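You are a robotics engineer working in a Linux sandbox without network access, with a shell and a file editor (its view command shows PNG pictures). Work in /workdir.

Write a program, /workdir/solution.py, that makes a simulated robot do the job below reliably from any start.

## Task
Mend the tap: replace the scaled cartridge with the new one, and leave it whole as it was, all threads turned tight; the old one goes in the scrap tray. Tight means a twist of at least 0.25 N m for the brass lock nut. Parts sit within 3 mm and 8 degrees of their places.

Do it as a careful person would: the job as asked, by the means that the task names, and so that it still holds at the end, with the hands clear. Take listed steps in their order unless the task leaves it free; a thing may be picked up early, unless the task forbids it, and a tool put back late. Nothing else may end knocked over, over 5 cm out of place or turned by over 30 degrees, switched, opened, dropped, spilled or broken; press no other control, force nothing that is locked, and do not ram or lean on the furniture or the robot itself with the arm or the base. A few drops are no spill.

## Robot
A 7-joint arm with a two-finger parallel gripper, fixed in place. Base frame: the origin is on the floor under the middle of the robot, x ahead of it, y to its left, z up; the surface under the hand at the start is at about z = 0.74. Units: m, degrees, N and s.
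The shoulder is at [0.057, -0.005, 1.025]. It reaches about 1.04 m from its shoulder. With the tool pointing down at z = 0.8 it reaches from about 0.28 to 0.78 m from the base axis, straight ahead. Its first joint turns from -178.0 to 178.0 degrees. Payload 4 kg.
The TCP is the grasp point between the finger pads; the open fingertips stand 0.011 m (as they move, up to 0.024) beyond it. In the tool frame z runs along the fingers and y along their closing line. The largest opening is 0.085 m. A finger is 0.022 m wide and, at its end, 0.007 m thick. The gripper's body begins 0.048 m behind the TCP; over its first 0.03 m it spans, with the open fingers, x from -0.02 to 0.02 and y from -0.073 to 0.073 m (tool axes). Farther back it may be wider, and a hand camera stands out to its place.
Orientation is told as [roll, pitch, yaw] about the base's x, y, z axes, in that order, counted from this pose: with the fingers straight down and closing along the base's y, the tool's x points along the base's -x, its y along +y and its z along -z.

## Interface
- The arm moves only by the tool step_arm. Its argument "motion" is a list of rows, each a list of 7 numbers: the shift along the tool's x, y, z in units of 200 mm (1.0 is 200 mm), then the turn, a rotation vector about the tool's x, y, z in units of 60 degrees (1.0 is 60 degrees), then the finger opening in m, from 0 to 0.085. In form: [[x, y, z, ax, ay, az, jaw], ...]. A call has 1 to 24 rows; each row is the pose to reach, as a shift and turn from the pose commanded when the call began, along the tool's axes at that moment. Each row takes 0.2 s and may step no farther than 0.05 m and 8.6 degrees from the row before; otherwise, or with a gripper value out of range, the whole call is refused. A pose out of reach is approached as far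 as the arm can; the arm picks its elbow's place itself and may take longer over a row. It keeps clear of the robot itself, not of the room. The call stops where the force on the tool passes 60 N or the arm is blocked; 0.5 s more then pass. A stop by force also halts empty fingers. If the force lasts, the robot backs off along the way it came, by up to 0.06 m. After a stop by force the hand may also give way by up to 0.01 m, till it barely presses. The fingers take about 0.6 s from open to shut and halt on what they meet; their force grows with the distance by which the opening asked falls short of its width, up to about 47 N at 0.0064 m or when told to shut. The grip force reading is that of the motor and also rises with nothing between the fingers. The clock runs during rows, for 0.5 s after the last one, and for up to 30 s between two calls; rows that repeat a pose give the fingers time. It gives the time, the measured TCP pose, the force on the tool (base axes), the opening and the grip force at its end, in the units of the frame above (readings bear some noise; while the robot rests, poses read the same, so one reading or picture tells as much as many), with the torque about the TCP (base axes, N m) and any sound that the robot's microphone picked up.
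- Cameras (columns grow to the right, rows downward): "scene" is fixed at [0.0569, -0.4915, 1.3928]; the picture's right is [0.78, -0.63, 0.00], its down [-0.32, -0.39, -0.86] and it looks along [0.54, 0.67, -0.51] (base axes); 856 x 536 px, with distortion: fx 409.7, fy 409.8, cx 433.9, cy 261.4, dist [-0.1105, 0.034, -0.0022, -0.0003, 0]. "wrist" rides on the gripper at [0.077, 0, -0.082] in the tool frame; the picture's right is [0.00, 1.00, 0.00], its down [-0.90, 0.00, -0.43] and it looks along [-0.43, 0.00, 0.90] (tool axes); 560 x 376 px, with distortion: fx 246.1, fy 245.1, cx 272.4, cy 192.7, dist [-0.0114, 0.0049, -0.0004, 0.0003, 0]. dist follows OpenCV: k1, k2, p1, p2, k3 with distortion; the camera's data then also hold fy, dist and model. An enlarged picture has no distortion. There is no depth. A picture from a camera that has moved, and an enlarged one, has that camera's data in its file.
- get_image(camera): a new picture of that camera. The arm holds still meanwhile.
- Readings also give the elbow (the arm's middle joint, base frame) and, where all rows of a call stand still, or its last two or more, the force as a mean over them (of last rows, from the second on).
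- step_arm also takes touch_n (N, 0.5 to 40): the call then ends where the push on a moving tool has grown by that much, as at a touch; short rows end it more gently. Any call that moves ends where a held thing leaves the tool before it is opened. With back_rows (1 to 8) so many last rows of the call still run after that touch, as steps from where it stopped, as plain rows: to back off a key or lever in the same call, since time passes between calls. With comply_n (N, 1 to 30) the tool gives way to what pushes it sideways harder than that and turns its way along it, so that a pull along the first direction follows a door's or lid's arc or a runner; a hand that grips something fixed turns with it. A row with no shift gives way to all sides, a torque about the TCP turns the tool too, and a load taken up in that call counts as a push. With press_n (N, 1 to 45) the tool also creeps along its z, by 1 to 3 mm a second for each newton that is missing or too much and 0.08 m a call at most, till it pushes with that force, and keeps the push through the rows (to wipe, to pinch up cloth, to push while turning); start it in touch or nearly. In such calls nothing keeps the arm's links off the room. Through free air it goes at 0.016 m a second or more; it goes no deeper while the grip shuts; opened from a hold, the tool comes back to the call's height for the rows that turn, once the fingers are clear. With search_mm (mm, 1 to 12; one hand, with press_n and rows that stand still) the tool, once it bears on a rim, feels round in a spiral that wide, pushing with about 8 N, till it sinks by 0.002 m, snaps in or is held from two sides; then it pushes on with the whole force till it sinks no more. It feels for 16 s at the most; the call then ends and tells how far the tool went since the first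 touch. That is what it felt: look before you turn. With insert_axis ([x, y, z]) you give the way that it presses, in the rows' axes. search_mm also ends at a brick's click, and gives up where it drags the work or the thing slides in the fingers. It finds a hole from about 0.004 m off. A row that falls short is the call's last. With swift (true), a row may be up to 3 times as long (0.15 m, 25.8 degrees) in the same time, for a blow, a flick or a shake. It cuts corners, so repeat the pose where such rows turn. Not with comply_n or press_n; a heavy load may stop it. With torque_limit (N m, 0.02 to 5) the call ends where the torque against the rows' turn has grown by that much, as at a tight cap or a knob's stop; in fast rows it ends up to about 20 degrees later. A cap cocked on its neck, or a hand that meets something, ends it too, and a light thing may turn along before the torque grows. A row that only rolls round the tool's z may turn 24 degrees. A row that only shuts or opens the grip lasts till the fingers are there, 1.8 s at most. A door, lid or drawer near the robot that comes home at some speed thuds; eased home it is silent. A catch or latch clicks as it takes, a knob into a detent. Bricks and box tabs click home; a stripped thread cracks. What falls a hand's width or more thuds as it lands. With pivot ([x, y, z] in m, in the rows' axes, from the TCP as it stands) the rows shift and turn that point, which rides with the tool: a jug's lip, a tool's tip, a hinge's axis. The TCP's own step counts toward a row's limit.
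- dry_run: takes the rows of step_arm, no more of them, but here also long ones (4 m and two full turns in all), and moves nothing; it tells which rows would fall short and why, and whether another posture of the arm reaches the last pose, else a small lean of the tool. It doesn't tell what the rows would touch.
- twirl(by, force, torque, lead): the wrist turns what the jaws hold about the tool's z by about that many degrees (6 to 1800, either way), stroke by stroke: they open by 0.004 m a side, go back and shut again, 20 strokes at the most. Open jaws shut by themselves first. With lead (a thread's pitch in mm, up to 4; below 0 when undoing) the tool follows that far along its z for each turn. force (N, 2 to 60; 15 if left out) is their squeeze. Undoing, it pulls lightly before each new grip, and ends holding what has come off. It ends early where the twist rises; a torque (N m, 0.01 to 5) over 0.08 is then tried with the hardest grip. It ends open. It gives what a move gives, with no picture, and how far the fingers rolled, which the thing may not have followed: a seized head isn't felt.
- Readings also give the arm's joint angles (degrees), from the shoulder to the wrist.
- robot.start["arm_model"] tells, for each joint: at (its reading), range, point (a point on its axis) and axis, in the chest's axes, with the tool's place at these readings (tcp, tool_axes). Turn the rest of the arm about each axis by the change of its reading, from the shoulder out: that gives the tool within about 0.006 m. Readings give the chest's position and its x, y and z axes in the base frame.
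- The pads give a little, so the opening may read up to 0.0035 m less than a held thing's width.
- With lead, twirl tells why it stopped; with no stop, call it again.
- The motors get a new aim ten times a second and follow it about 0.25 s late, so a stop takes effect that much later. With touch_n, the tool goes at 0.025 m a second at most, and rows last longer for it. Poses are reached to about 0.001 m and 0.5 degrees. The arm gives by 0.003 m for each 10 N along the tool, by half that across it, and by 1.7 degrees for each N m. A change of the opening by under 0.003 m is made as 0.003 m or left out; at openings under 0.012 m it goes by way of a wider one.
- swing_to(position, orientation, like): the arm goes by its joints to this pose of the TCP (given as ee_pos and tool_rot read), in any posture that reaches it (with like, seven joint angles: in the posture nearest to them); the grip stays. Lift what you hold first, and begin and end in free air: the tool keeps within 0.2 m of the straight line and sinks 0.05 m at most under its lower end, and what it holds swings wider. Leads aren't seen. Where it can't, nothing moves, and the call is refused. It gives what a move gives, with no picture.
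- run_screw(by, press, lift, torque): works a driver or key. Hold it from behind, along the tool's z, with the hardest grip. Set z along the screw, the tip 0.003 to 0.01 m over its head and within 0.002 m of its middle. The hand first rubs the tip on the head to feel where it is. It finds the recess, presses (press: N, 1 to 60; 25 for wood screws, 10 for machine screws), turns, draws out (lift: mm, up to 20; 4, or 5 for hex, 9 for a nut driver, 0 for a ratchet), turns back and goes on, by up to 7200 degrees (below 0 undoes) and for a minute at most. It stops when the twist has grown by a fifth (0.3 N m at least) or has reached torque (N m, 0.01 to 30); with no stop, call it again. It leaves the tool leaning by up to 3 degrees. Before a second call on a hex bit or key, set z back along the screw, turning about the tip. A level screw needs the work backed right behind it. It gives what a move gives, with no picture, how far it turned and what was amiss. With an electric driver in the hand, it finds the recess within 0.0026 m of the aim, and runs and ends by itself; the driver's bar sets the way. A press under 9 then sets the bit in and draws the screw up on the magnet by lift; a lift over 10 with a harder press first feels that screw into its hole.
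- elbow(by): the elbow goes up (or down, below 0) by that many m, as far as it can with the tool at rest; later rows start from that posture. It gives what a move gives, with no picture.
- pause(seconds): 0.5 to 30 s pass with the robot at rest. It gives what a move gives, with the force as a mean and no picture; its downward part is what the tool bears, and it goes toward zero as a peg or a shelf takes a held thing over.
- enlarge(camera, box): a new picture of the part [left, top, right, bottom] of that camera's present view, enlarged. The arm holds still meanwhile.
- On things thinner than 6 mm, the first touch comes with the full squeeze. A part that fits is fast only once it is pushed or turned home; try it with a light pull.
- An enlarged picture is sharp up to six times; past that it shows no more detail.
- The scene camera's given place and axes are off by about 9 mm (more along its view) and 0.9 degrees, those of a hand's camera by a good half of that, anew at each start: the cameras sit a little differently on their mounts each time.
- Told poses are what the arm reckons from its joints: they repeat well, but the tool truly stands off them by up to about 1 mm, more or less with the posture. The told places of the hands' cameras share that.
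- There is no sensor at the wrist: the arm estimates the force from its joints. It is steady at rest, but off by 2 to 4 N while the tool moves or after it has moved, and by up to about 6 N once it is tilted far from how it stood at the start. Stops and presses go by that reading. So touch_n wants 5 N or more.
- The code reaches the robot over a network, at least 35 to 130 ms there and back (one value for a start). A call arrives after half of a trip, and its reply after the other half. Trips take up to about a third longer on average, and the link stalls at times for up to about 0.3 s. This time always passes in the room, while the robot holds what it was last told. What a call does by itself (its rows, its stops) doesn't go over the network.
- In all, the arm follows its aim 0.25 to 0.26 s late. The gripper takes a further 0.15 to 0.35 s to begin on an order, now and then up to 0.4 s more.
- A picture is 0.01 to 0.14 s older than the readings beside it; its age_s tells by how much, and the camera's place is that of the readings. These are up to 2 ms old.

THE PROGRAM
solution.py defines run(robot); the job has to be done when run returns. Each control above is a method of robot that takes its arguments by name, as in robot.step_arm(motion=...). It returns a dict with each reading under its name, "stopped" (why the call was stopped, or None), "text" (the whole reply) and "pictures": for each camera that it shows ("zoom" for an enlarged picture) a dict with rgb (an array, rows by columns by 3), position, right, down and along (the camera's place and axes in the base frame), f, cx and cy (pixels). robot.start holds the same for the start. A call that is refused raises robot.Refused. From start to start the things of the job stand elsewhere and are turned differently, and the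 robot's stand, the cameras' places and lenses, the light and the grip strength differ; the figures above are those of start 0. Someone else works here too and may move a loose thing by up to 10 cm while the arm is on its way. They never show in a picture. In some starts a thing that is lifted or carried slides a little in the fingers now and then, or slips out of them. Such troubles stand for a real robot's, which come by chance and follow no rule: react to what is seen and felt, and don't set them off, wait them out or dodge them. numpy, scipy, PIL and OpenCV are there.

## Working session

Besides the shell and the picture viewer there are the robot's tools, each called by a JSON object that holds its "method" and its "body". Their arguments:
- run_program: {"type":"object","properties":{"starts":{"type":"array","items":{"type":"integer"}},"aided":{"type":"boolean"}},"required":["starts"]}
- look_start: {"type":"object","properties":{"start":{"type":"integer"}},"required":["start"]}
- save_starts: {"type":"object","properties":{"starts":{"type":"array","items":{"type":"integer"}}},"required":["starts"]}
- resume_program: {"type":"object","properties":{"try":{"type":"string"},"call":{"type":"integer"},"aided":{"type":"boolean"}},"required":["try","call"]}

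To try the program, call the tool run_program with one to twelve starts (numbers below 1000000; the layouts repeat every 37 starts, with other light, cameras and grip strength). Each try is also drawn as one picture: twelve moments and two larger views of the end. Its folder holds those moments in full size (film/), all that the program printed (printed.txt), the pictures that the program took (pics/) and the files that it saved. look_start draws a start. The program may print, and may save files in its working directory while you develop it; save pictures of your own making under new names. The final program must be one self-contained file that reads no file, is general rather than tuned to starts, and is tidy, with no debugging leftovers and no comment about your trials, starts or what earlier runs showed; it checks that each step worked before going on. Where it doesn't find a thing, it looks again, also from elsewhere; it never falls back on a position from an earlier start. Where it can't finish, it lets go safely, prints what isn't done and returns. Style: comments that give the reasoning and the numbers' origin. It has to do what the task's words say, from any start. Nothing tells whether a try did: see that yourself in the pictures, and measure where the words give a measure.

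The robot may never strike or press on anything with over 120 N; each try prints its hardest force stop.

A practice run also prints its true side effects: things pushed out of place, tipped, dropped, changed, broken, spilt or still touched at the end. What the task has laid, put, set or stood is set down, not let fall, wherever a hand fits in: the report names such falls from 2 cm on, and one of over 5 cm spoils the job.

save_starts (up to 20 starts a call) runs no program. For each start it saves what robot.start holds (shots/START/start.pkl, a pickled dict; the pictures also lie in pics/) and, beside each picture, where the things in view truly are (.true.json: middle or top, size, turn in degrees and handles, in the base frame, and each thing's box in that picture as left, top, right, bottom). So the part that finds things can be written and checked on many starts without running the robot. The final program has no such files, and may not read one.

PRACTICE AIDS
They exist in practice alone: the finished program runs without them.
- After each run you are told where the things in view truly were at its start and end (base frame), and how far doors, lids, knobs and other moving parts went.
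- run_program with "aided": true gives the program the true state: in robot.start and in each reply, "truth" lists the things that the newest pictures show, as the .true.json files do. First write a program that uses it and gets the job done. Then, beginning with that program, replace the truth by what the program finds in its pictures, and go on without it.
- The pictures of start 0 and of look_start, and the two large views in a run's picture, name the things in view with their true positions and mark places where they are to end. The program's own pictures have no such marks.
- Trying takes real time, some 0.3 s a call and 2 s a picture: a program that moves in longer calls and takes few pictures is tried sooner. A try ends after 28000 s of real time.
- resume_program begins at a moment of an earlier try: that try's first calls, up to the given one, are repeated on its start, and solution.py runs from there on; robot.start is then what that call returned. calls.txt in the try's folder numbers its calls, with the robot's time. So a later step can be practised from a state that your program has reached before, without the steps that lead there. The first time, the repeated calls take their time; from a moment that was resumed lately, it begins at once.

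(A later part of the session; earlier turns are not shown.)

```bash
cd /workdir && cat src/g_arm.py src/h_bench.py
```

```text
# ---------------------------------------------------------------------------------------------------- the arm

class Setback(Exception):
    """A step went wrong in a way that another attempt may mend."""


class Arm:
    """Collects rows with to() and wait(), and sends them with run(). Its yaw is never wrapped: the twist, which is
    the yaw less the hand's bearing from the base, has to stay between 0 and 360, where the last joint ends."""

    FLIP = np.diag([-1.0, 1.0, -1.0])

    def __init__(self, robot):
        self.robot, self.reading, self.queue, self.unsent, self.heard = robot, robot.start, [], [], ""
        model = robot.start["arm_model"]
        self.shoulder = np.array([*model["point"][0][:2], model["point"][1][2]]) + robot.start["chest position"]
        self.jaw = min(0.085, self.reading["opening"])
        self.sync()

    def bearing(self, xy):
        return heading(np.asarray(xy)[:2] - self.shoulder[:2])

    def twist(self, tool):
        return (heading(tool[:, 0]) - self.bearing(tool[:3, 3])) % 360.0

    def overreach(self, tool):
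        """1 if the arm, with its elbow up, would come within 7 mm of straight or 5 degrees of the wrist's limit of 117;
        -1 if it would fold to near the elbow's limit, which leaves 0.24 m from shoulder to wrist; else 0.
        The lengths are those of the arm's model: upper arm, forearm, and from the wrist to the TCP."""
        upper, fore, hand = 0.421, 0.314, 0.31
        line = moved(tool, hand * UP) - self.shoulder
        span = np.linalg.norm(line)
        at_wrist = np.degrees(np.arccos(np.clip((span ** 2 + fore ** 2 - upper ** 2) / (2 * span * fore), -1, 1)))
        outward, rising = unit(heading((np.hypot(*line[:2]), line[2])) - at_wrist)
        forearm = np.r_[outward * unit(heading(line)), rising]
        return -1 if span < 0.26 else int(span > upper + fore - 0.007 or forearm @ tool[:3, 2] > -np.cos(np.radians(112)))

    def here(self):
        return np.array(self.reading["ee_pos"], float)

    def force(self):
        return np.array(self.reading.get("mean force", self.reading["ft_force"]), float)

    def pose(self):
        return frame(self.pos, *self.angles)

    def sync(self):
        """After a stop, the robot's commanded pose is the measured one."""
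        roll, pitch, yaw = self.reading["tool_rot"]
        # The last joint reads about the twist less 180, which tells on which side of its dead zone the hand is.
        about = self.bearing(self.here()) + self.reading["joint angles"][6] + 180.0
        self.pos, self.angles = self.here(), np.array([about + wrap(yaw - about), pitch, roll])
        self.sent = self.pose()

    def state(self, pose):
        roll, pitch = heading((pose[2, 2], pose[2, 1])), -np.degrees(np.arcsin(pose[2, 0]))
        return np.r_[pose[:3, 3], self.bearing(pose[:3, 3]) + self.twist(pose), pitch, roll]

    def to(self, goal=None, yaw=None, jaw=None, step=0.045, turn=8.0):
        """A straight move to a point or a pose, by at most this step and turn a row."""
        start = np.r_[self.pos, self.angles]
        end = self.state(goal) if np.ndim(goal) == 2 else np.r_[self.pos if goal is None else goal, self.angles]
        end[3] = end[3] if yaw is None else yaw
        self.pos, self.angles, self.jaw = end[:3], end[3:], self.jaw if jaw is None else min(jaw, 0.085)
        count = max(1, int(np.ceil(max(np.linalg.norm((end - start)[:3]) / step, np.abs((end - start)[3:]).sum() / turn))))
        self.queue += [(start + (end - start) * i / count, self.jaw) for i in range(1, count + 1)]
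        return self

    def wait(self, rows):
        self.queue += [(np.r_[self.pos, self.angles], self.jaw)] * rows
        return self

    def rows(self, queue):
        """The rows as step_arm takes them, and whether one of them is so long that it needs 'swift'."""
        rows, spin, swift, last = [], np.zeros(3), False, self.sent
        axes = self.sent[:3, :3] @ self.FLIP
        for state, jaw in queue:
            pose = frame(state[:3], *state[3:])
            vector = Rotation.from_matrix(axes.T @ pose[:3, :3] @ self.FLIP).as_rotvec(degrees=True)
            spin = vector * (1.0 - 360.0 / np.linalg.norm(vector)) if np.linalg.norm(vector - spin) > 180.0 else vector
            step = np.linalg.inv(last) @ pose
            swift |= np.linalg.norm(step[:3, 3]) > 0.0495 or np.degrees(Rotation.from_matrix(step[:3, :3]).magnitude()) > 8.55
            rows.append(np.r_[axes.T @ (state[:3] - self.sent[:3, 3]) / 0.2, spin / 60.0, jaw].tolist())
            last = pose
        return rows, bool(swift), last

    def reaches(self, pose):
        """Asks the robot whether its joints allow this pose."""
        reply = self.robot.dry_run(motion=self.rows([(self.state(pose), self.jaw)])[0])
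        return "fall short" not in reply["text"]

    def unwind(self, tool):
        """Swings to a pose in free air with the elbow up. With its shoulder turned aside, as it may start, the first
        joint would run into its end later."""
        state = self.state(tool)
        like = [self.bearing(state[:3]), 25, 0, 57, 0, 98, self.twist(tool) - 180]
        self.reading = self.robot.swing_to(position=state[:3].tolist(), orientation=[state[5], state[4], wrap(state[3])], like=like)
        self.sync()

    def run(self, **options):
        """Sends the rows, 24 to a call. If the arm stops, tells why and keeps the rows that are left in 'unsent'."""
        queue, self.queue, self.heard = self.queue, [], ""
        for first in range(0, len(queue), 24):
            rows, swift, pose = self.rows(queue[first:first + 24])
            self.reading = self.robot.step_arm(motion=rows, **options, **({"swift": True} if swift else {}))
            self.sent, self.heard = pose, self.heard + self.reading.get("heard", "")
            stopped = self.reading["stopped"] or ("out of reach" if "out of reach" in self.reading["text"] else None)
            if stopped:
                row = re.search(r"row (\d+)", stopped)
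                self.unsent = queue[first + (int(row[1]) - 1 if row else 0):]
                self.sync()
                return stopped
        return None

    def resume(self):
        state = self.unsent[-1][0]
        self.queue, self.pos, self.angles = self.unsent, state[:3], state[3:]
        return self


# ---------------------------------------------------------------------------------------------------- the bench

HOVER = (0.22, 0.26, 0.3, 0.35)  # the camera's heights for a close look; at the first, the fingertips are 0.13 m up


class Bench:
    """Knows where everything is, looks for it, and moves the hand clear of it."""

    def __init__(self, robot):
        self.robot, self.arm, self.camera = robot, Arm(robot), Camera(robot.start)
        self.latest = View(robot.start["pictures"]["wrist"], self.camera, robot.start["opening"])
        self.colours = Colours(self.latest)
        self.tap = self.tray = self.leaflet = self.inland = None
        self.places = {}  # the poses of the parts that are neither held nor lost
        self.held = self.handle = self.in_hand = None  # the held part's name and handle, and its pose in the tool's frame
        self.missing = None  # the part that was found neither on the bench nor on the tap
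        self.unfit = []  # places where something was in the way of setting a part down
        self.stations, self.at_start = [], []

    # ------------------------------------------------------------------ moving

    def things(self):
        fixed = [(TAP, self.tap), (TRAY, self.tray), (LEAFLET, self.leaflet)]
        return [thing for thing in fixed if thing[1] is not None] + [(PARTS[n].shape, pose) for n, pose in self.places.items()]

    def room(self, tool, opening, laden=True):
        """The least gap between the hand with its load and the things. Fingertips may come 10 mm nearer to the bench."""
        points = moved(tool, hand_points(opening))
        if self.held and laden:
            points = np.concatenate([points, moved(tool @ self.in_hand, PARTS[self.held].shape.filling)])
        return min([points[:, 2].min() - BENCH + 0.01] + [shape.gap(pose, points).min() for shape, pose in self.things()])

    def raised(self, tool, height):
        """The pose at that z or above, drawn in or out as far as the arm's joints demand."""
        tool = shifted(tool, max(0.0, height - tool[2, 3]) * UP)
        inward = np.r_[-0.002 * unit(self.arm.bearing(tool[:3, 3])), 0]
        for _ in range(150):
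            overreach = self.arm.overreach(tool)
            if not overreach:
                break
            tool = shifted(tool, overreach * inward)
        return tool

    def fits(self, tool, opening, gap=0.004):
        """Whether the hand can come down to this pose, 40 degrees off the last joint's ends."""
        return (40 <= self.arm.twist(tool) <= 320 and not self.arm.overreach(tool)
                and self.room(tool, opening, laden=False) > gap and moved(tool, hand_points(opening))[:, 2].min() > BENCH + MM
                and all(self.room(self.raised(tool, tool[2, 3] + rise), opening, laden=False) > gap for rise in (0.02, 0.05, 0.1))
                and (tilt_of(tool) < 20 or self.arm.reaches(tool)))

    def go(self, **options):
        """Runs the collected rows. Tells whether they ended at the touch or torque asked for; any other stop is a setback."""
        stopped = self.arm.run(**options)
        if stopped and "left the tool" in stopped:
            # Bare fingers that leave what they pressed on are stopped in the same words.
            stopped = (self.arm.wait(2).run() or stopped) if self.held else self.arm.resume().run(**options)
        if self.held and self.arm.reading["opening"] < 0.005:
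            name, self.held = self.held, None
            raise Setback(f"the {name} slipped out of the fingers")
        if stopped and not (options and "asked" in stopped) and "search_mm" not in options:
            raise Setback(stopped)
        return bool(stopped)

    def travel(self, goal, jaw=None):
        """Goes to a pose by the lowest way that clears everything by 12 mm, so that a load is never high up."""
        arm, start = self.arm, self.arm.pose()
        opening = self.handle.width if self.held else max(arm.jaw, jaw or 0.0)
        for height in np.arange(min(start[2, 3], goal[2, 3]), BENCH + 0.44, 0.015):
            up, down = self.raised(start, height), self.raised(goal, height)
            change = arm.state(down) - arm.state(up)
            count = 3 + int(max(np.linalg.norm(change[:3]) / 0.015, np.abs(change[3:]).sum() / 8))
            states = np.linspace(arm.state(up), arm.state(down), count)[1:-1]
            way = [self.raised(frame(state[:3], *state[3:]), height) for state in states]
            if all(self.room(tool, opening) > 0.012 for tool in way):
                break
        pace = {"step": 0.035, "turn": 12.0} if self.held else {"step": 0.065, "turn": 18.0}
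        if up[2, 3] > start[2, 3] + MM:
            arm.to(up, **pace).wait(1)
        for tool in way[3::4] + [down]:
            arm.to(tool, jaw=jaw, **pace)
        if down[2, 3] > goal[2, 3] + MM:
            arm.wait(1).to(goal, **pace)
        arm.wait(2)
        self.go()

    # ------------------------------------------------------------------ looking

    def look(self):
        return View(self.robot.get_image(camera="wrist")["pictures"]["wrist"], self.camera, self.arm.reading["opening"])

    def zoom(self, point, size):
        """An enlarged picture that is 'size' metres high at this point."""
        wide = self.latest
        wide.told = tool_frame(self.arm.reading) @ self.camera.in_tool
        whole = np.array(wide.rgb.shape[1::-1], float)
        half = whole / 2 * min(1.0, wide.focal[1] * size / np.linalg.norm(point - wide.eye()) / whole[1])
        middle = np.clip(wide.project(point), half, whole - half)
        reply = self.robot.enlarge(camera="wrist", box=[int(v) for v in np.r_[middle - half, middle + half]])
        return View(reply["pictures"]["zoom"], self.camera, self.arm.reading["opening"])

    def hover(self, xy, heights, yaw=None, back=0.0):
        """Brings the camera over a place, at the first of these heights where the hand has room. It looks toward the
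        fingers and sees only 40 mm the other way, so for a long thing it has to stand back."""
        outward = self.arm.bearing(xy) + 180
        opening = self.handle.width if self.held else 0.085
        yaws = [outward] if yaw is None else [yaw, yaw + 180, outward]
        for height, pitch, turned in itertools.product(heights, (0, 15, 30, 45), yaws):
            tool = frame((0, 0, 0), turned, pitch)
            tool = shifted(tool, at(xy, height) - moved(tool, self.camera.in_tool[:3, 3] + (back, 0, 0)))
            if self.room(tool, opening) > 0.012 and self.fits(tool, opening, 0.01):
                self.travel(tool, None if self.held else 0.085)
                return True
        return False

    def station(self, bearing, pitch, twist=180):
        """From 0.4 m up and 0.5 m out, a picture covers a metre of the bench, and the hand passes over the leaflet."""
        return frame(at(self.arm.shoulder[:2] + 0.49 * unit(bearing), 0.4), bearing + twist, pitch)

    def view_from(self, station):
        arm = self.arm
        self.travel(station, None if self.held else 0.085)
        if not self.held and abs(wrap(arm.reading["joint angles"][0] - arm.bearing(arm.pos))) > 45:
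            with contextlib.suppress(self.robot.Refused):
                arm.unwind(station)
        return self.look()

    def spot_tap(self, view):
        """The tap's rough pose, from its dark plate and then its outline, of which 0.3 matches in a wide picture."""
        for cells in self.colours.patches(view, "dark", 2500, 0.02)[:3]:
            poses = [frame(at(cells.mean(axis=0), 0), yaw) for yaw in range(0, 360, 10)]
            pose, share, length = best_fit(view, WHOLE_TAP, [poses], 0.07, 0.004, 3)
            if share > 0.26 and length > 900:
                return pose
        return None

    def spot_tray(self, views):
        """Notes the tray's pose if one of the views shows it, and tells whether one did."""
        found = []
        for view in views:
            for cells in self.colours.patches(view, "red", 4000, 0.02)[:2]:
                poses = [frame(at(cells.mean(axis=0), 0), yaw) for yaw in range(0, 180, 6)]
                pose, share, length = best_fit(view, TRAY, [poses], 0.04, 0.003, 3)
                if pose is not None and len(cells) > 1500:
                    found.append((share * length, pose))
        if found:
            self.tray = max(found, key=lambda f: f[0])[1]
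        return bool(found)

    def map_bench(self, views):
        """Notes how far each place lies from the bench's edges, and where the leaflet stands."""
        grid = Grid(self.tap[:3, 3], 0.7, 0.004)
        forward = (grid.xy - self.tap[:2, 3]) @ self.tap[:2, 0]
        seen, wood, paper, top = np.zeros((4, grid.size, grid.size), np.uint8)
        for view in views:
            masks = self.colours.masks(view)
            beside = 1 - cv2.dilate(view.covered(WHOLE_TAP, self.tap), disc(11))
            seen += view.flat(view.clear() * beside, grid)
            wood += view.flat(masks["wood"] * beside, grid)
            paper |= cv2.morphologyEx(view.flat(masks["paper"] * beside, grid), cv2.MORPH_OPEN, disc(5))
        # The top is the largest patch of wood. Closing it by 0.2 m fills in stains and things.
        likely = cv2.morphologyEx(cv2.medianBlur((3 * wood > seen).astype(np.uint8), 7), cv2.MORPH_OPEN, disc(7))
        top[grid.cells(grid.blobs(likely, 0)[0])] = 1
        top = cv2.morphologyEx(top, cv2.MORPH_CLOSE, disc(51))
        # In warm light much of the floor passes for wood, but only the top has whole 10 mm strips of it.
        strips = (np.maximum(forward, 0) / 0.01).astype(int)
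        whole = np.bincount(strips.ravel(), wood.ravel()) > 0.95 * np.maximum(np.bincount(strips.ravel(), seen.ravel()), 400)
        top[strips > np.flatnonzero(whole).max(initial=30)] = 0
        self.inland = grid, cv2.distanceTransform(top, cv2.DIST_L2, 5) * grid.cell
        behind = cv2.morphologyEx(paper * (forward < -0.05), cv2.MORPH_CLOSE, disc(9))
        sheets = [c for c in grid.blobs(behind, 8000) if np.linalg.norm(c - self.tap[:2, 3], axis=1).min() < 0.4]
        if sheets:
            # The lower edge stands on the bench, so all views agree on it: it is the longest side that faces forward.
            hull = sheets[0][ConvexHull(sheets[0]).vertices]
            facing = [(np.linalg.norm(b - a), heading(b - a) - 90) for a, b in zip(hull, np.roll(hull, -1, axis=0))]
            front = heading(self.tap[:, 0])
            yaw = max(facing, key=lambda f: f[0] * (abs(wrap(f[1] - front)) < 40))[1]
            ahead, aside = sheets[0] @ unit(yaw), sheets[0] @ unit(yaw + 90)
            ends = aside[ahead > ahead.max() - 0.02]
            # Where only a part of the edge was seen, its end nearer to the tap is the sure one.
            near, far = sorted((ends.min(), ends.max()), key=lambda end: abs(end - self.tap[:2, 3] @ unit(yaw + 90)))
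            self.leaflet = frame(at(ahead.max() * unit(yaw) + (near + 0.21 * np.sign(far - near)) * unit(yaw + 90), 0), yaw)

    def survey(self):
        arm = self.arm
        bearing, side = arm.bearing(arm.pos), 90 if arm.twist(arm.pose()) < 180 else 270
        views = [View(self.robot.start["pictures"]["wrist"], self.camera, arm.jaw), self.view_from(self.station(bearing, 0, side))]
        self.tap = self.spot_tap(views[1])
        self.tap = self.spot_tap(views[0]) if self.tap is None else self.tap
        for turn in (0, 40, -40, 80, -80):
            if self.tap is None:
                self.tap = self.spot_tap(self.view_from(self.station(bearing + turn, 18)))
        if self.tap is None:
            raise Setback("the tap is nowhere to be seen")
        self.places = {name: self.seat(name) for name in ("lever", "shroud", "nut", OLD)}
        middle = arm.bearing(self.tap[:3, 3])
        side = 22 if wrap(arm.bearing(arm.pos) - middle) > 0 else -22
        self.stations = [self.station(middle + side, 15), self.station(middle, 28), self.station(middle - side, 15)]
        self.at_start = [self.view_from(station) for station in self.stations]
        if not self.hover(self.tap[:2, 3], (0.35, 0.39), heading(self.tap[:, 0])):
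            raise Setback("the camera can't get over the tap")
        self.stations.append(arm.pose())
        self.at_start.append(self.look())
        views += self.at_start
        for view in views:
            self.camera.add(view, self.colours.masks(view)["wood"])
        self.camera.solve()
        close = self.zoom(moved(self.tap, (0.01, 0, 0.03)), 0.22)
        tap, share, _ = best_fit(close, WHOLE_TAP, [[self.tap @ frame(yaw=turn) for turn in (-3, 0, 3)]], 0.03)
        if share < 0.3:
            raise Setback("the tap doesn't look as it should")
        self.move_tap(tap)
        self.map_bench(views)
        self.spot_tray(self.at_start)
        leads = self.blue_leads(self.at_start)
        if leads:
            self.places[NEW] = frame(at(leads[0], 0))

    def seat(self, name):
        return self.tap @ frame(PARTS[name].seat * UP)

    def on_tap(self, name):
        return name in self.places and np.allclose(self.places[name], self.seat(name))

    def loose(self):
        """The parts that are lost or lie about: not held, not on the tap and not scrapped."""
        return [name for name in PARTS if not (name == self.held or self.on_tap(name) or (name == OLD and self.in_tray()))]

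    def in_tray(self):
        return OLD in self.places and all(self.level(moved(self.places[OLD], z * UP)[:2]) == TRAY_FLOOR for z in (0.0, 0.06))

    def move_tap(self, pose):
        mounted = [name for name in PARTS if self.on_tap(name)]
        self.tap = pose
        self.places.update({name: self.seat(name) for name in mounted})

    def level(self, xy):
        """The height of what a part would lie on at this place."""
        for pose, half, height in ((self.tray, (0.062, 0.047), TRAY_FLOOR), (self.tap, (0.05, 0.055), DECK)):
            if pose is not None and (np.abs(moved(np.linalg.inv(pose), at(xy, 0))[:2]) < half).all():
                return height
        return 0.0

    def blue_leads(self, views):
        """Where the new cartridge may be, nearest to the tap first. The blue marks on lever and hose are too small to count."""
        patches = [cells for view in views for cells in self.colours.patches(view, "blue", 300, 0.025)]
        leads = self.distinct([cells.mean(axis=0) for cells in sorted(patches, key=len, reverse=True) if len(cells) < 1500])
        return sorted(leads, key=lambda xy: np.linalg.norm(xy - self.tap[:2, 3]))

    def change_leads(self, views):
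        """Where the bench looks other than it did from the same stations at the start, apart from known things."""
        grid, patches = Grid(self.tap[:3, 3], 0.7, 0.002), []
        for now, then in zip(views, self.at_start):
            known = np.max([now.covered(shape, pose) for shape, pose in self.things() + [(WHOLE_TAP, self.tap)]], axis=0)
            valid = now.flat(now.clear() * (1 - cv2.dilate(known, disc(7))), grid, 0.0) * then.flat(then.clear(), grid, 0.0)
            valid = cv2.erode(valid, disc(5)) * (self.inland[1][self.inland[0].cells(grid.xy)].T > 0) > 0
            change = now.flat(tints(now.rgb), grid) - then.flat(tints(then.rgb), grid)
            change = np.abs(change - np.median(change[valid], axis=0)) @ [1.0, 1.0, 0.6]
            mask = cv2.morphologyEx(((change > 0.25) & valid).astype(np.uint8), cv2.MORPH_CLOSE, disc(7))
            # The change lies on the bench in this map; a part's middle is 15 mm above it.
            patches += [(len(cells), now.on_level(now.project(at(cells.mean(axis=0), 0)), 0.015)[0])
                        for cells in grid.blobs(cv2.morphologyEx(mask, cv2.MORPH_OPEN, disc(3)), 300)]
        return self.distinct([xy for _, xy in sorted(patches, key=lambda p: -p[0])])

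    def distinct(self, leads):
        kept = []
        for xy in leads:
            on_bench = np.linalg.norm(xy - self.arm.shoulder[:2]) < 0.95 and self.inland[1][self.inland[0].cells(xy)] > 0.012
            if on_bench and all(np.linalg.norm(xy - other) > 0.04 for other in kept):
                kept.append(xy)
        return kept

    def rest_poses(self, name, rest, xy):
        """The poses, all the way round, in which the part lies like this with its middle at this place."""
        shape, on_end, poses = PARTS[name].shape, name != "lever" and rest.pitch % 180 == 0, []
        for yaw in [0] if name in ROUND and on_end else range(0, 360, 6 if name == "lever" else 10):
            pose = frame((0, 0, 0), yaw, rest.pitch, rest.roll)
            middle = 0.0 if on_end else shape.middle(pose)[:2]
            poses.append(shape.resting(shifted(pose, at(xy - middle, 0)), self.level(xy) - rest.sunk))
        return poses

    def examine(self, name, xy, unsure, yaw=None):
        """Looks closely for a part whose middle is within 'unsure' of a place. If it is there, notes its pose and
        gives the picture."""
        part, (size, back) = PARTS[name], (0.13, 0.04) if name == "lever" else (0.065, 0.0)
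        view = pose = middle = None
        for reach in (unsure, 0.03):
            if not self.hover(xy, HOVER, yaw, back):
                break
            view = self.zoom(at(xy, 0.02), 2 * reach + size)
            pose, share, _ = best_fit(view, part.shape, [self.rest_poses(name, rest, xy) for rest in part.rests], reach)
            if not self.believable(name, view, pose, share):
                return None
            middle = part.shape.middle(pose)
            if np.linalg.norm(middle[:2] - xy) < 0.022 or jammed(name, pose):
                break
            xy = middle[:2]
        if not view:
            return None
        # Which face of a nut on its side is the open one shows only from along its axis.
        if name == "nut" and 30 < tilt_of(pose) < 150 and self.hover(middle[:2], HOVER, heading(pose[:, 2]), 0.11):
            turned, share, _ = best_fit(self.zoom(middle, 0.125), NUT, [[pose], [spun(pose, middle, 180)]], 0.02)
            pose = spun(pose, middle, 180) if share and turned[:3, 2] @ pose[:3, 2] < 0 else pose
        self.places[name] = pose
        return view

    def believable(self, name, view, pose, share):
        """In plain view a part matches by 0.45 or more, other things by up to 0.4. One that isn't on the tap either may
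        be partly hidden, and then less will do. Glare bleaches brass, so that colour only settles a doubtful match."""
        if share < (0.3 if name == self.missing else 0.42):
            return False
        shape, masks = PARTS[name].shape, self.colours.masks(view)
        inside = view.covered(shape, pose) > 0
        blue, brass = masks["blue"][inside].mean() > 0.25, masks["brass"][inside].mean() > 0.1
        gaps = [PARTS[other].shape.gap(place, shape.middle(pose)[None])[0] for other, place in self.places.items() if other != name]
        return blue == (name == NEW) and (share > 0.6 or brass == (name == "nut")) and min(gaps, default=1.0) > 0.003

    def examine_tap(self, name):
        """Looks for a part that has fallen back onto the tap and hangs there askew. Notes its pose and gives the picture."""
        part, seat, lever = PARTS[name], self.seat(name), name == "lever"
        if not self.hover(self.tap[:2, 3], (0.33, 0.37), heading(self.tap[:, 0]), 0.03 * lever):
            return None
        core = np.array([0, 0, part.handles[-1].width / 2])
        view = self.zoom(moved(seat, core), 0.2 if lever else 0.13)
        turns = [(tilt, 0) for tilt in (0, 20, 40, 60, 80)] + [(20, 35), (20, -35), (50, 40), (50, -40)] * lever
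        families = [[frame(moved(seat, core + rise * UP), yaw, pitch, roll) @ frame(-core)
                     for rise in (0.006, 0.018, 0.03) for yaw in range(0, 360, 8 if lever else 20)] for pitch, roll in turns]
        pose, share, _ = best_fit(view, part.shape, families, 0.024, free=FREE)
        if share < 0.36:
            return None
        off = np.linalg.inv(seat) @ pose
        if tilt_of(off) < 12 and np.linalg.norm(off[:2, 3]) < 0.006 and not (lever and abs(heading(off[:, 0])) > 12):
            return None
        self.places[name] = pose
        return view

    def find(self, name):
        """Finds a loose part: where it was left, anywhere on the bench, or askew on the tap. Gives the picture, or None."""
        if name in self.places:
            pose, lever = self.places[name], name == "lever"
            xy, yaw = moved(pose, (0.037 * lever, 0, 0.01))[:2], heading(pose[:, 0]) if lever else None
            view = self.examine_tap(name) if perched(name, pose) else self.examine(name, xy, 0.03, yaw)
            if view:
                return view
            del self.places[name]
        views = [self.view_from(station) for station in self.stations]
        self.spot_tray(views)
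        leads = (self.blue_leads(views) if name == NEW else self.change_leads(views))[:6]
        for xy in leads:
            view = self.examine(name, xy, 0.05)
            if view:
                return view
        self.unfit += leads
        return self.examine_tap(name)
```

```bash
cd /workdir && sed -n 1,330p src/i_job.py
```

```text
# ---------------------------------------------------------------------------------------------------- handling parts

class Hands(Bench):
    """Picks parts up, turns them the right way up and sets them down."""

    SPARE = 0.018  # the fingers open 9 mm wider than a part on each side

    def grip(self, name, handle, pose):
        """Shuts the fingers, and checks by their opening that they hold the part."""
        opening = self.arm.jaw
        self.arm.to(jaw=0.0).wait(1)
        self.go()
        if abs(self.arm.reading["opening"] - handle.width) > 0.0035:
            self.arm.to(jaw=opening).wait(1)
            self.go()
            raise Setback(f"the fingers didn't find the {name}")
        self.held, self.handle, self.missing = name, handle, None
        self.take_as(np.linalg.inv(tool_frame(self.arm.reading)) @ pose)
        self.places.pop(name, None)

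    def handle_point(self):
        return np.array([self.handle.x, 0, self.handle.low + 0.011])

    def take_as(self, in_hand):
        """The fingers centre the handle between them, whatever a picture says."""
        self.in_hand = shifted(in_hand, (0, -moved(in_hand, self.handle_point())[1], 0))

    def release(self, pose, spare=SPARE):
        self.places[self.held], self.held = pose, None
        self.arm.to(jaw=self.handle.span + spare).wait(1)
        self.go()

    def rise(self, by, step=0.02):
        self.arm.to(self.raised(self.arm.pose(), self.arm.pos[2] + by), step=step)
        self.go()

    def reach_down(self, tool):
        """The last of the way to a grasp, by touch."""
        self.arm.to(tool, step=0.01).wait(1)
        if self.go(touch_n=7):
            raise Setback("the fingers met something on the way down")

    def regard(self):
        """Looks how the held part lies in the fingers. It can only slide along the pads and swing between them."""
        shape, tool = PARTS[self.held].shape, tool_frame(self.arm.reading)
        pivot = frame((0.011 - reach_of_tips(self.handle.width)) * UP)
        was = moved(tool @ self.in_hand, self.handle_point())
        view = self.zoom(was, 0.1)
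        best = (0.0, self.in_hand)
        # Nut and shroud hang by their middles and hardly swing; seen from their open side, their tilt can't be told.
        free = [0, 1, 2] if self.held in ROUND and tilt_of(self.in_hand) > 60 else [0, 1, 2, 4]
        for swings in ([0], range(-120, 121, 12)):
            for swing, slide in itertools.product(swings, (0.0, 0.005, 0.01, -0.005)):
                pose = frame(-slide * UP) @ tool @ pivot @ frame(pitch=swing) @ np.linalg.inv(pivot) @ self.in_hand
                pose = refine([view], shape, pose, free, tool[:3, :3])
                share, length = match([view], shape, pose)
                # A shift along the line of sight hardly shows, so each cm of it has to earn 0.05.
                score = share * min(1.0, length / 150) - 5 * np.linalg.norm(moved(pose, self.handle_point()) - was)
                best = max(best, (score, np.linalg.inv(tool) @ pose), key=lambda b: b[0])
            if best[0] > 0.38 or self.held in ROUND:
                break
        change = np.linalg.inv(self.in_hand) @ best[1]
        self.note(view, best, change)
        # The picture tells the place across its line of sight to 1 mm and the tilt to 2 degrees, and the depth less well.
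        # The grasp was surer than that, so only a clear change counts.
        sight = (was - view.eye()) / np.linalg.norm(was - view.eye())
        drift = np.linalg.norm(np.cross(moved(tool @ best[1], self.handle_point()) - was, sight))
        if best[0] > 0.25 and (drift > 0.002 or tilt_of(change) > 4):
            self.take_as(best[1])

    def lean(self):
        """By how much the held part's axis is pitched in the tool's frame."""
        return 0.0 if self.handle.axial else heading((self.in_hand[2, 2], self.in_hand[0, 2]))

    def spots(self):
        """Free places in front of the tap, where the arm is at ease: those with 0.11 m round them first, nearest first."""
        middle = self.arm.bearing(self.tap[:3, 3])
        places = np.array([self.arm.shoulder[:2] + r * unit(middle + a) for r in np.arange(0.38, 0.6, 0.025) for a in range(-54, 55, 3)])
        free = self.inland[1][self.inland[0].cells(places)]
        for shape, pose in self.things():
            outline = moved(pose, shape.filling)[:, :2]
            free = np.minimum(free, np.linalg.norm(places[:, None] - outline, axis=2).min(axis=1))
        for xy in self.unfit:
            free = np.minimum(free, np.linalg.norm(places - xy, axis=1))
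        order = np.argsort(np.linalg.norm(places - self.tap[:2, 3], axis=1) + 10 * np.maximum(0.11 - free, 0))
        return places[order][:40]

    def placings(self, spots, leans, twists):
        """Yields the tool poses that have room and set the held part on one of the spots, each with its spot.
        A lean is the hand's pitch and roll."""
        name, shape = self.held, PARTS[self.held].shape
        for (pitch, roll), xy, twist in itertools.product(leans, spots, twists):
            pose = frame(yaw=self.arm.bearing(xy) + twist, roll=roll) @ frame(pitch=pitch) @ self.in_hand
            middle = shape.middle(pose)[:2]
            if name == "lever" and pose[2, 0] < -0.35:
                # It lands on its tip, which will be 60 mm from its middle once it lies flat.
                middle = shape.lowest(pose)[:2] - 0.06 * unit(heading(pose[:, 1]) - 90)
            tool = shape.resting(shifted(pose, at(xy - middle, 0)), self.level(xy)) @ np.linalg.inv(self.in_hand)
            # If the fingertips reach lower than the part, they touch first and it drops the last few mm.
            opened = self.handle.span + (0.004 if roll else self.SPARE)
            tips = min(moved(tool, hand_points(opening))[:, 2].min() for opening in (self.handle.width, opened))
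            tool = shifted(tool, np.clip(BENCH + 0.002 - tips, 0, 0.008) * UP)
            if self.room(tool, self.handle.width) > 0.004 and self.fits(tool, opened):
                yield tool, xy

    def handy(self, tool, xy):
        """Whether the held part, once set down like this, can be taken again by a grasp that gets on with it."""
        name, pose = self.held, tool @ self.in_hand
        if tilt_of(pose) < (105 if name == "lever" else 50):
            yaw = heading(pose[:, 1]) - 90
            pose = frame(at(xy - 0.037 * (name == "lever") * unit(yaw), 0), yaw)
        self.places[name] = pose
        found = any(gains and self.fits(tool, handle.span + self.SPARE, 0.008) for handle, tool, gains in self.grasps(name, pose))
        del self.places[name]
        return found

    def touch_down(self, tool):
        """Lowers the held part till it bears, and checks that this is where it should."""
        self.travel(self.raised(tool, tool[2, 3] + 0.035))
        self.arm.to(shifted(tool, 0.012 * UP), step=0.015).to(shifted(tool, -0.015 * UP), step=0.005)
        if not self.go(touch_n=6) or self.arm.here()[2] > tool[2, 3] + 0.014:
            self.unfit.append(tool[:2, 3])
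            self.rise(0.03)
            raise Setback(f"the {self.held} didn't come to rest where it should")
        return tool_frame(self.arm.reading) @ self.in_hand

    def roll_flat(self, pose):
        """With the lever's tip on the bench, the hub goes down in an arc about it and swings between the pads."""
        tool, tip, pivot = self.arm.pose(), LEVER.lowest(pose), (0.011 - reach_of_tips(self.handle.width)) * UP
        angle, (yaw, pitch, _) = tilt_of(pose) - 20, self.arm.angles
        for share in np.linspace(0, 1, 3 + int(angle / 5)):
            swing = frame(tip)
            swing[:3, :3] = Rotation.from_rotvec(-share * angle * pose[:3, 1], degrees=True).as_matrix()
            swing = swing @ frame(-tip)
            upright = frame((0, 0, 0), yaw, pitch * (1 - share))
            # 2 mm deeper gives the tip about 4 N to grip the bench with.
            self.arm.to(shifted(upright, moved(swing @ tool, pivot) - moved(upright, pivot) - 0.002 * UP))
        self.go()
        return swing @ pose

    def leans(self):
        """The hand's pitches and rolls that set the held part down as near to upright as can be, the best first.
        It can lean 40 degrees toward the camera or 62 away from it."""
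        part, lean = PARTS[self.held], self.lean()
        if self.held == "lever" and self.handle.axial:
            # From its side the lever tips onto its foot at 31 degrees.
            pitch = np.clip(wrap(heading(self.in_hand[[0, 2], 0]), 180), -40, 62)
            return [(pitch, 45 * np.sign(self.in_hand[1, 2])), (pitch, 0)]
        if self.held == "lever":
            # It turns over by way of its tip, which grips the bench only if the lever stands on it within 10 degrees.
            # If the hand can't lean that far, it is set down as it lay, where a better grasp has room.
            sense = np.sign(self.in_hand[1, 1])
            droop = (sense * lean + 90) % 360 - 90
            pitches = [np.clip(-sense * droop, -low, high) for low, high in ((50, 70), (40, 60), (30, 45))]
            pitches = [p for p in pitches if droop + sense * p < (100 if self.handle is HUB else 40)] + [wrap(180 - lean)]
        else:
            # A nut or shroud that is upside down goes on its side first.
            wanted = [(wrap(side * rest.pitch - lean), 2 if rest.pitch else part.tipping) for rest in part.rests[:3] for side in (1, -1)]
            pitches = [np.clip(p, -40, 62) for p, slack in wanted if -40 - slack < p < 62 + slack]
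        return [(pitch, 0) for pitch in dict.fromkeys(pitches + [0]) if abs(pitch) <= 70]

    def park(self):
        """Sets the held part down on a free place, if possible one where it is handy to take again."""
        usual = 180 if self.held == "lever" else self.arm.twist(self.arm.pose())
        twists, tool = sorted(range(60, 301, 30), key=lambda twist: abs(twist - usual)), None
        for lean in self.leans():
            for placing in itertools.islice(self.placings(self.spots(), [lean], twists), 60):
                if self.handy(*placing):
                    return self.set_down(placing[0])
                tool = placing[0] if tool is None else tool
            if tool is not None:
                return self.set_down(tool)
        raise Setback(f"there is no room to set the {self.held} down")

    def set_down(self, tool):
        pose = self.touch_down(tool)
        if self.handle is HUB and pose[2, 0] < -0.35:
            pose = self.roll_flat(pose)
        if abs(tool[2, 1]) > 0.5:
            # A rolled hand has a finger under the part, which it draws out along itself.
            self.release(pose, 0.004)
            self.arm.to(moved(self.arm.pose(), 0.04 * UP), step=0.01)
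        else:
            self.release(pose)
        self.rise(0.05)

    def grasps(self, name, pose):
        """The ways to take a loose part, the best first, as (handle, tool, gains). A grasp gains if the part can be
        seated with it or turned toward upright; the others only serve to move it into the open."""
        tilt, lever, stuck = tilt_of(pose), name == "lever", jammed(name, pose)
        upright, aside = tilt < 30, lever and abs(pose[2, 1]) > 0.7
        lines = [np.cross(UP, pose[:3, 2])] * (20 < tilt < 160) + [pose[:3, 1]] * lever
        yaws = [heading(line) + turn for line in lines for turn in (-90, 90)]
        yaws = yaws or [self.arm.bearing(pose[:3, 3]) + 180 + turn for turn in sorted(range(-135, 136, 15), key=abs)]
        *across, axial = enumerate(PARTS[name].handles)
        choices = list(itertools.product([] if aside else across, yaws))
        choices += [(axial, heading(pose[:, 2]) + turn) for turn in (-90, 90) if aside or 65 < tilt < 115]
        ways = []
        for (order, handle), yaw in choices:
            lean = heading((pose[2, 2], pose[:2, 2] @ unit(yaw)))
            plain = [(lean if upright else 0) + more for more in (0, 15, 30, 45, -20, 60)]
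            # A part that has to be turned over is taken with the hand leaning one way, to be set down leaning the other.
            sense = pose[:2, 1] @ unit(yaw + 90) if lever else lean * (abs(lean) < 150)
            turns = not (upright or handle.axial or handle.x or name == OLD or stuck)
            righting = [p for p in (55, -35, 50, -30, 60, -40) if turns and p * sense >= 0]
            for rank, pitch in enumerate(righting + plain):
                tool = grasp(handle, pose, yaw, pitch)
                # A jammed shroud is best pinched by its ends: the fingers would meet its round side above the middle.
                gains = (rank < len(righting) or name == OLD or aside or (stuck and handle.axial)
                         or self.at_seat(name, handle, np.linalg.inv(tool) @ pose) is not None)
                ways.append(((not gains, rank + 3 * order), handle, tool, gains))
        return [way[1:] for way in sorted(ways, key=lambda way: way[0])]

    def at_seat(self, name, handle, in_hand):
        """The tool's pose that seats a part held like this, or None if the hand would be askew or out of its range."""
        if handle is not PARTS[name].handles[0] or tilt_of(in_hand) > 4 or abs(in_hand[0, 3]) > 0.004:
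            return None
        tool = self.seat(name) @ np.linalg.inv(in_hand)
        if name in ROUND:
            twist = 325 if name == "nut" else 180
            spin = self.arm.bearing(self.tap[:3, 3]) + twist - heading(tool[:, 0])
            return self.seat(name) @ frame(yaw=spin) @ np.linalg.inv(in_hand)
        return tool if 42 < self.arm.twist(tool) < 318 else None

    def way_to(self, name):
        """The best grasp that has room, as (handle, tool, spare), or None. Where it is tight, the fingers open less wide."""
        ways = itertools.product(((self.SPARE, 0.006), (0.008, 0.002)), self.grasps(name, self.places[name]))
        return next(((handle, tool, spare) for (spare, gap), (handle, tool, _) in ways if self.fits(tool, handle.span + spare, gap)), None)

    def make_room(self, name):
        """Moves away a part that lies close to this one."""
        for other in self.loose():
            near = other != name and other in self.places and np.linalg.norm((self.places[other] - self.places[name])[:3, 3]) < 0.14
            view = near and self.find(other)
            if view and self.way_to(other):
                self.pick(other, view)
                return self.park()
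        return None

    def look_again(self, name, view, handle):
        """A second look, from over the grasp, tells whether the part is still there, and from another side where exactly."""
        shape, pose = PARTS[name].shape, self.places[name]
        close = self.zoom(moved(pose, (handle.x, 0, 0.02)), 0.11)
        now = refine([view, close], shape, pose, LEVEL, reaches=(2, 1.2, 0.8, 0.6))
        if name in ROUND and 30 < tilt_of(pose) < 150 or jammed(name, pose):
            # It may have rolled or crept on since.
            turned = [spun(pose, shape.middle(pose), turn) for turn in range(-32, 33, 8) if jammed(name, pose) or not turn]
            rolled, share, _ = best_fit(close, shape, [turned], 0.035)
            now = rolled if share else now
        # It may also lean on something.
        askew = refine([view, close], shape, pose, FREE)
        if perched(name, pose) or match([close], shape, askew)[0] > match([close], shape, now)[0] + 0.12:
            now = askew
        self.note(close, match([close], shape, now), np.linalg.inv(pose) @ now)
        if match([close], shape, now)[0] < 0.22:
            self.missing = None
            raise Setback(f"the {name} is no longer where it was")
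        return now

    def pick(self, name, view):
        """Takes up a part that the view has just shown."""
        shape, pose, way = PARTS[name].shape, self.places[name], self.way_to(name)
        if way is None:
            self.make_room(name)
            raise Setback(f"the hand had no room to take the {name}")
        handle, tool, spare = way
        top = max(moved(pose, shape.corners)[:, 2].max(), BENCH + PARTS[name].entry * perched(name, pose))
        self.travel(self.above(tool, top + 0.012), handle.span + spare)
        now = self.look_again(name, view, handle)
        yaw, pitch, _ = self.arm.state(tool)[3:]
        yaw += heading((now @ np.linalg.inv(pose))[:, 0])
        goal = grasp(handle, now, yaw, pitch)
        self.arm.to(self.arm.pos + (goal - tool)[:3, 3], yaw)
        self.reach_down(goal)
        self.grip(name, handle, now)
        if jammed(name, now):
            # The pinch makes it spring up onto the bench, at a new tilt.
            poses = [frame(yaw=yaw + turn, pitch=90) for turn in (90, -90)] if handle.axial else [frame(yaw=yaw, pitch=tilt) for tilt in range(0, 360, 10)]
            poses = [shape.resting(shifted(each, shape.middle(now) - shape.middle(each))) for each in poses]
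            sprung, share, _ = best_fit(self.zoom(shape.middle(poses[0]), 0.1), shape, [poses], 0.012, tries=12)
            self.take_as(np.linalg.inv(tool_frame(self.arm.reading)) @ (sprung if share else poses[0]))
        self.rise(0.05 if perched(name, now) else 0.03)
        self.regard()

    def above(self, tool, z):
        """The pose, raised till the fingertips are at that z."""
        return self.raised(tool, tool[2, 3] + z - moved(tool, hand_points(0.05))[:, 2].min())


# ---------------------------------------------------------------------------------------------------- the job

class Job(Hands):
    """The steps of the repair. Each one starts from whatever state an earlier attempt has left."""

    def strain(self, sign, limit, done):
        """Pulls (1) or pushes (-1) ever harder, up to a limit in N, till done() says so. The arm is a spring of
        2 N/mm or less upward, and stiffer across, where it is eased by 0.12 mm for each N that it feels."""
        arm = self.arm
        for _ in range(10):
            force = arm.force()
            missing = limit + sign * force[2]
            if missing < 2:
                return False
            arm.to(arm.pos + np.r_[force[:2] * 0.12 * MM, sign * np.clip(missing / 2.2, 2, 11) * MM], step=0.004).wait(2)
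            self.go()
            if done():
                return True
        return False

    def grip_on_tap(self, name, twist):
        """Grips a part on the tap. The fingers draw the hand to the tap's axis, which corrects its place along their line."""
        arm, handle, seat = self.arm, PARTS[name].handles[0], self.seat(name)
        yaw = heading(seat[:, 0]) if name == "lever" else arm.bearing(seat[:3, 3]) + twist
        tool = grasp(handle, seat, yaw, 0)
        # Far out the shoulder has little to spare: at 0.69 m it pulls with 14 N, where a push fit may need 25. Leaning
        # the hand toward the base takes weight off it; 3 degrees for each cm beyond 0.56 m keeps the pull above that.
        lean = min(40.0, 300 * (np.linalg.norm(seat[:2, 3] - arm.shoulder[:2]) - 0.56))
        if name in ("lever", "shroud") and lean > 0:
            tool = grasp(handle, seat, yaw if name == "lever" else arm.bearing(seat[:3, 3]) + 180, lean)
        self.travel(self.above(tool, seat[2, 3] + PARTS[name].shape.corners[:, 2].max() + 0.016), handle.span + self.SPARE)
        self.reach_down(tool)
        try:
            self.grip(name, handle, seat)
        except Setback:
            self.places.pop(name, None)
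            self.missing = name
            raise
        self.centre()

    def centre(self):
```

```bash
cd /workdir && sed -n 330,622p src/i_job.py
```

```text
    def centre(self):
        line = np.r_[unit(self.arm.angles[0] + 90), 0]
        shift = 0.7 * line * (line @ (self.arm.here() - self.tap[:3, 3]))
        self.move_tap(shifted(self.tap, shift))
        self.arm.to(self.over_tap(self.arm.pos[2]))

    def over_tap(self, z):
        """The TCP's place at this z that has the held part on the tap's axis."""
        offset = self.arm.pose()[:3, :3] @ moved(self.in_hand, self.handle_point())
        return np.r_[self.tap[:2, 3] - offset[:2], z]

    def regrip_nut(self, twist, turned):
        """Lets go of the nut, turns back to this twist and grips again; 'turned' is how far it is from tight."""
        arm = self.arm
        pose = shifted(self.seat("nut"), np.clip(turned, 0, THREAD) / 360 * PITCH * UP)
        arm.to(np.r_[self.tap[:2, 3], arm.here()[2]])
        self.release(self.seat("nut"))
        arm.to(grasp(self.handle, pose, arm.bearing(arm.pos) + twist, 0), turn=22.0).wait(1)
        self.go()
        self.grip("nut", self.handle, pose)
        self.centre()

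    def unscrew(self):
        """Strokes of 290 degrees under a pull of about 7 N, till the nut follows the pull."""
        arm = self.arm
        for stroke in range(1, 7):
            low = arm.here()[2]
            arm.to(np.r_[self.tap[:2, 3], low + 0.004]).to(yaw=arm.bearing(arm.pos) + 325, turn=22.0)
            self.go()
            if arm.here()[2] > low + 0.003:
                arm.to(np.r_[self.tap[:2, 3], low + 0.009], step=0.003).wait(1)
                self.go()
                if arm.here()[2] > low + 0.007:
                    return True
            self.regrip_nut(35, 290 * stroke)
        return False

    def screw(self):
        """Strokes under a light push till the twist rises. Tells whether that came at the thread's end and stayed."""
        arm, turned = self.arm, 0.0
        while turned < THREAD + 450:
            start = arm.angles[0]
            end = arm.bearing(arm.pos) + 35
            arm.to(np.r_[self.tap[:2, 3], arm.here()[2] - 0.003])
            self.go()
            # Fast rows overshoot a stop, so the last of the thread is taken slowly.
            arm.to(yaw=np.clip(start - (THREAD - 70 - turned), end, start), turn=22.0).to(yaw=end, turn=5.0)
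            stopped = self.go(torque_limit=TIGHT)
            turned += start - arm.angles[0]
            if stopped:
                # A true stop comes again at once; the reading's noise does not.
                start = arm.angles[0]
                arm.to(yaw=start - 12, turn=1.5).wait(1)
                if self.go(torque_limit=TIGHT):
                    return turned > THREAD - 120
                turned += 12
            self.regrip_nut(325, THREAD - turned)
        return False

    def lift_off(self, name):
        """Frees a part from the tap and lifts it clear."""
        arm = self.arm
        self.grip_on_tap(name, 35 if name == "nut" else 90)
        low = arm.here()[2]
        if not (self.unscrew() if name == "nut" else self.strain(1, 45, lambda: arm.here()[2] > low + 0.008)):
            arm.to(self.over_tap(arm.here()[2]))
            self.release(self.seat(name))
            raise Setback(f"the {name} doesn't come off")
        self.lift_clear()

    def lift_clear(self):
        arm, part = self.arm, PARTS[self.held]
        foot = (tool_frame(arm.reading) @ self.in_hand)[2, 3]
        arm.to(self.over_tap(arm.here()[2] + max(0.0, BENCH + part.entry + 0.008 - foot)), step=0.01).wait(1)
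        self.go()
        self.regard()

    def locate(self, name):
        """Gives a picture of a loose part. One that isn't on the bench may have fallen back onto the tap."""
        if self.on_tap(name):
            return None
        view = self.find(name)
        if not view:
            self.places[name] = self.seat(name)
        return view

    def take(self, name, view):
        if view:
            self.pick(name, view)
        else:
            self.lift_off(name)

    def take_off(self, name):
        view = self.locate(name)
        if perched(name, self.places[name]):
            self.take(name, view)
            self.park()
        self.stand_up()

    def stand_up(self):
        """A round part that lies on its side may roll away, so none is left lying."""
        for name in ("shroud", "nut", NEW):
            for _ in range(6):
                if name in self.places and tilt_of(self.places[name]) < 30:
                    break
                view = self.find(name)
                if not view:
                    raise Setback(f"the {name} is nowhere to be seen")
                if tilt_of(self.places[name]) > 30:
                    self.pick(name, view)
                    self.park()

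    def scrap(self):
        """Puts the old cartridge into the tray, and looks that it is in."""
        view = self.locate(OLD)
        if view and self.scrapped():
            return
        self.take(OLD, view)
        if not self.see_tray():
            raise Setback("the scrap tray is nowhere to be seen")
        spots = [moved(self.tray, (x, y, 0))[:2] for x, y in ((0, 0), (0.03, 0), (-0.03, 0), (0, 0.015), (0, -0.015))]
        flat = min((wrap(rest - self.lean()) for rest in (0, 90, -90)), key=abs)
        twists = sorted(range(60, 301, 30), key=lambda t: abs(t - 180))
        # For a far tray the hand leans; up to 30 degrees the cartridge drops back onto its foot.
        tool, _ = next(self.placings(spots, [(flat + more, 0) for more in (0, 8, 16, 24, 32)], twists), (None, None))
        if tool is None:
            raise Setback("the hand can't reach into the tray")
        self.set_down(tool)
        if not (self.find(OLD) and self.scrapped()):
            raise Setback("the old cartridge isn't in the tray")

    def see_tray(self):
        if self.tray is not None:
            near = self.tray[:2, 3] - 0.03 * unit(self.arm.bearing(self.tray[:3, 3]))
            if self.hover(near, (0.27, 0.31, 0.35)) and self.spot_tray([self.look()]):
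                return True
        return any(self.spot_tray([self.view_from(station)]) for station in self.stations)

    def scrapped(self):
        """Checked against a new picture, since someone may have moved the tray."""
        self.spot_tray([self.look()])
        return self.in_tray()

    def lower_onto_tap(self, name, tool):
        """Lowers the part by touch. On a rim it feels round for the hole, and then turns a little for key or square."""
        arm = self.arm

        def high():
            # The nut stays on top of its thread, and the push fits stop up to 4 mm above their seats.
            return arm.here()[2] - tool[2, 3] > (0.0075 if name == "nut" else 0.0055)

        arm.to(shifted(tool, -0.004 * UP), step=0.005)
        self.go(touch_n=7)
        if high():
            arm.wait(3)
            self.go(press_n=10, search_mm=3)
            arm.sync()
        if high() and name in (NEW, "lever"):
            yaw = arm.angles[0]
            for turn in (6, -6):
                if high():
                    arm.to(arm.here() - 0.005 * UP).to(yaw=yaw + turn, turn=2.0).to(yaw=yaw, turn=3.0)
                    arm.to(np.r_[arm.pos[:2], tool[2, 3] - 0.003], step=0.005)
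                    self.go(touch_n=7)
        if high():
            self.lift_clear()
            raise Setback(f"the {name} doesn't go on")

    def press_home(self, name):
        """Smooth pads slide at 25 N, so the fingertips press from above. Tells whether the part is home."""
        arm = self.arm
        # Shut fingers meet the hub or the stem; 30 mm apart they meet the shroud beside its hole.
        opening, top, limit = {"lever": (0.0, 0.026, 50), "shroud": (0.03, 0.0324, 50), NEW: (0.0, 0.0705, 15)}[name]
        tool = frame(moved(self.seat(name), (top + reach_of_tips(opening)) * UP), arm.angles[0])
        arm.to(shifted(tool, 0.014 * UP), step=0.015).wait(1)
        self.go()
        arm.to(jaw=opening).wait(1)
        self.go()
        arm.to(shifted(tool, -0.009 * UP), step=0.004)
        touched = self.go(touch_n=6)
        snapped = "snap" in arm.heard or (touched and self.strain(-1, limit, lambda: "snap" in arm.heard))
        arm.to(np.r_[self.tap[:2, 3], arm.here()[2] - 0.002], step=0.01).wait(1)
        self.go()
        excess = arm.here()[2] - tool[2, 3]
        self.note(None, (name, 'press', snapped, excess), None)
        arm.to(shifted(tool, 0.02 * UP), step=0.015)
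        self.go()
        return touched and abs(excess) < 0.0028 and (snapped or name == NEW or self.holds_fast(name))

    def holds_fast(self, name):
        """A light pull of about 6 N, which a part that is only stuck on follows."""
        arm = self.arm
        self.grip_on_tap(name, 180)
        low = arm.here()[2]
        loose = self.strain(1, 7, lambda: arm.here()[2] > low + 0.0015)
        arm.to(self.over_tap(low), step=0.004)
        self.release(self.seat(name))
        return not loose

    def bring(self, name):
        """Brings a part over the tap, square in the fingers, and gives the tool's pose that will seat it."""
        part = PARTS[name]
        for _ in range(7):
            view = self.locate(name)
            self.take(name, view)
            tool = self.at_seat(name, self.handle, self.in_hand) if view else None
            if tool is not None:
                self.travel(self.raised(tool, tool[2, 3] + part.entry - part.seat + 0.013))
                self.regard()
                tool = self.at_seat(name, self.handle, self.in_hand)
            if tool is not None:
                return tool
            self.park()
        raise Setback(f"the {name} can't be brought square into the fingers")

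    def put_on(self, name):
        arm, part, tool = self.arm, PARTS[name], self.bring(name)
        # Nut and shroud pass the stem with 8 mm to spare, so they need to feel only from the neck down.
        arm.to(shifted(tool, (0.034 if name in ROUND else part.entry - part.seat + 0.004) * UP), step=0.01).wait(2)
        self.go()
        self.lower_onto_tap(name, tool)
        done = self.screw() if name == "nut" else "snap" in arm.heard
        self.release(self.seat(name))
        if name != "nut":
            done = self.press_home(name) or done
        self.rise(0.03)
        if not done:
            raise Setback(f"the {name} isn't home")

    def inspect(self):
        """Clears the hand away and checks from above that the lever sits as it did."""
        self.travel(self.stations[-1], 0.085)
        view = self.zoom(moved(self.seat("lever"), (0.035, 0, 0.02)), 0.15)
        pose = refine([view], LEVER, self.seat("lever"), LEVEL)
        off = np.linalg.inv(self.seat("lever")) @ pose
        self.note(view, match([view], LEVER, pose), off)
        if match([view], LEVER, pose)[0] < 0.25 or np.linalg.norm(off[:3, 3]) > 0.003 or abs(heading(off[:, 0])) > 6:
            raise Setback("the lever doesn't sit as it did")

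    def recover(self):
        """Brings the hand back to free air, empty, and looks whether the loose parts are still where they were."""
        arm = self.arm
        arm.queue = []
        arm.sync()
        if self.held and np.linalg.norm((tool_frame(arm.reading) @ self.in_hand - self.seat(self.held))[:3, 3]) < 0.008:
            self.release(self.seat(self.held))
        self.rise(0.03 if self.held else 0.05)
        if self.held:
            self.regard()
            self.park()
        # A lost part is told from the others by their places, so it comes last.
        for name in sorted(self.loose(), key=lambda name: name not in self.places) if self.inland else []:
            self.locate(name)

    def let_go(self):
        """The last resort: lowers the held part onto whatever is under it."""
        self.arm.to(at(self.arm.pos, 0.02), step=0.005)
        self.go(touch_n=6)
        self.release(tool_frame(self.arm.reading) @ self.in_hand)
        self.rise(0.08)

    def succeeds(self, step, *names):
        try:
            step(*names)
        except (Setback, self.robot.Refused) as setback:
            print(f"Setback: {setback}.")
            return False
        return True

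    def attempt(self, step, *names):
        for _ in range(8):
            if self.succeeds(step, *names):
                return True
            if not any(self.succeeds(self.recover) for _ in range(3)) and self.held:
                self.succeeds(self.let_go)
        return False

    def note(self, view, score, change):
        pass

    def mend(self):
        steps = [("find the tap", self.survey)]
        steps += [(f"take the {name} off", self.take_off, name) for name in ("lever", "shroud", "nut")]
        steps += [("put the old cartridge in the tray", self.scrap)]
        steps += [(f"put the {name} on", self.put_on, name) for name in (NEW, "nut", "shroud", "lever")]
        steps += [("check the tap", self.inspect)]
        for index, (_, *step) in enumerate(steps):
            if not self.attempt(*step):
                print("Not done: " + "; ".join(left[0] for left in steps[index:]) + ".")
                return
        print("The tap is mended, and the old cartridge is in the tray.")
```

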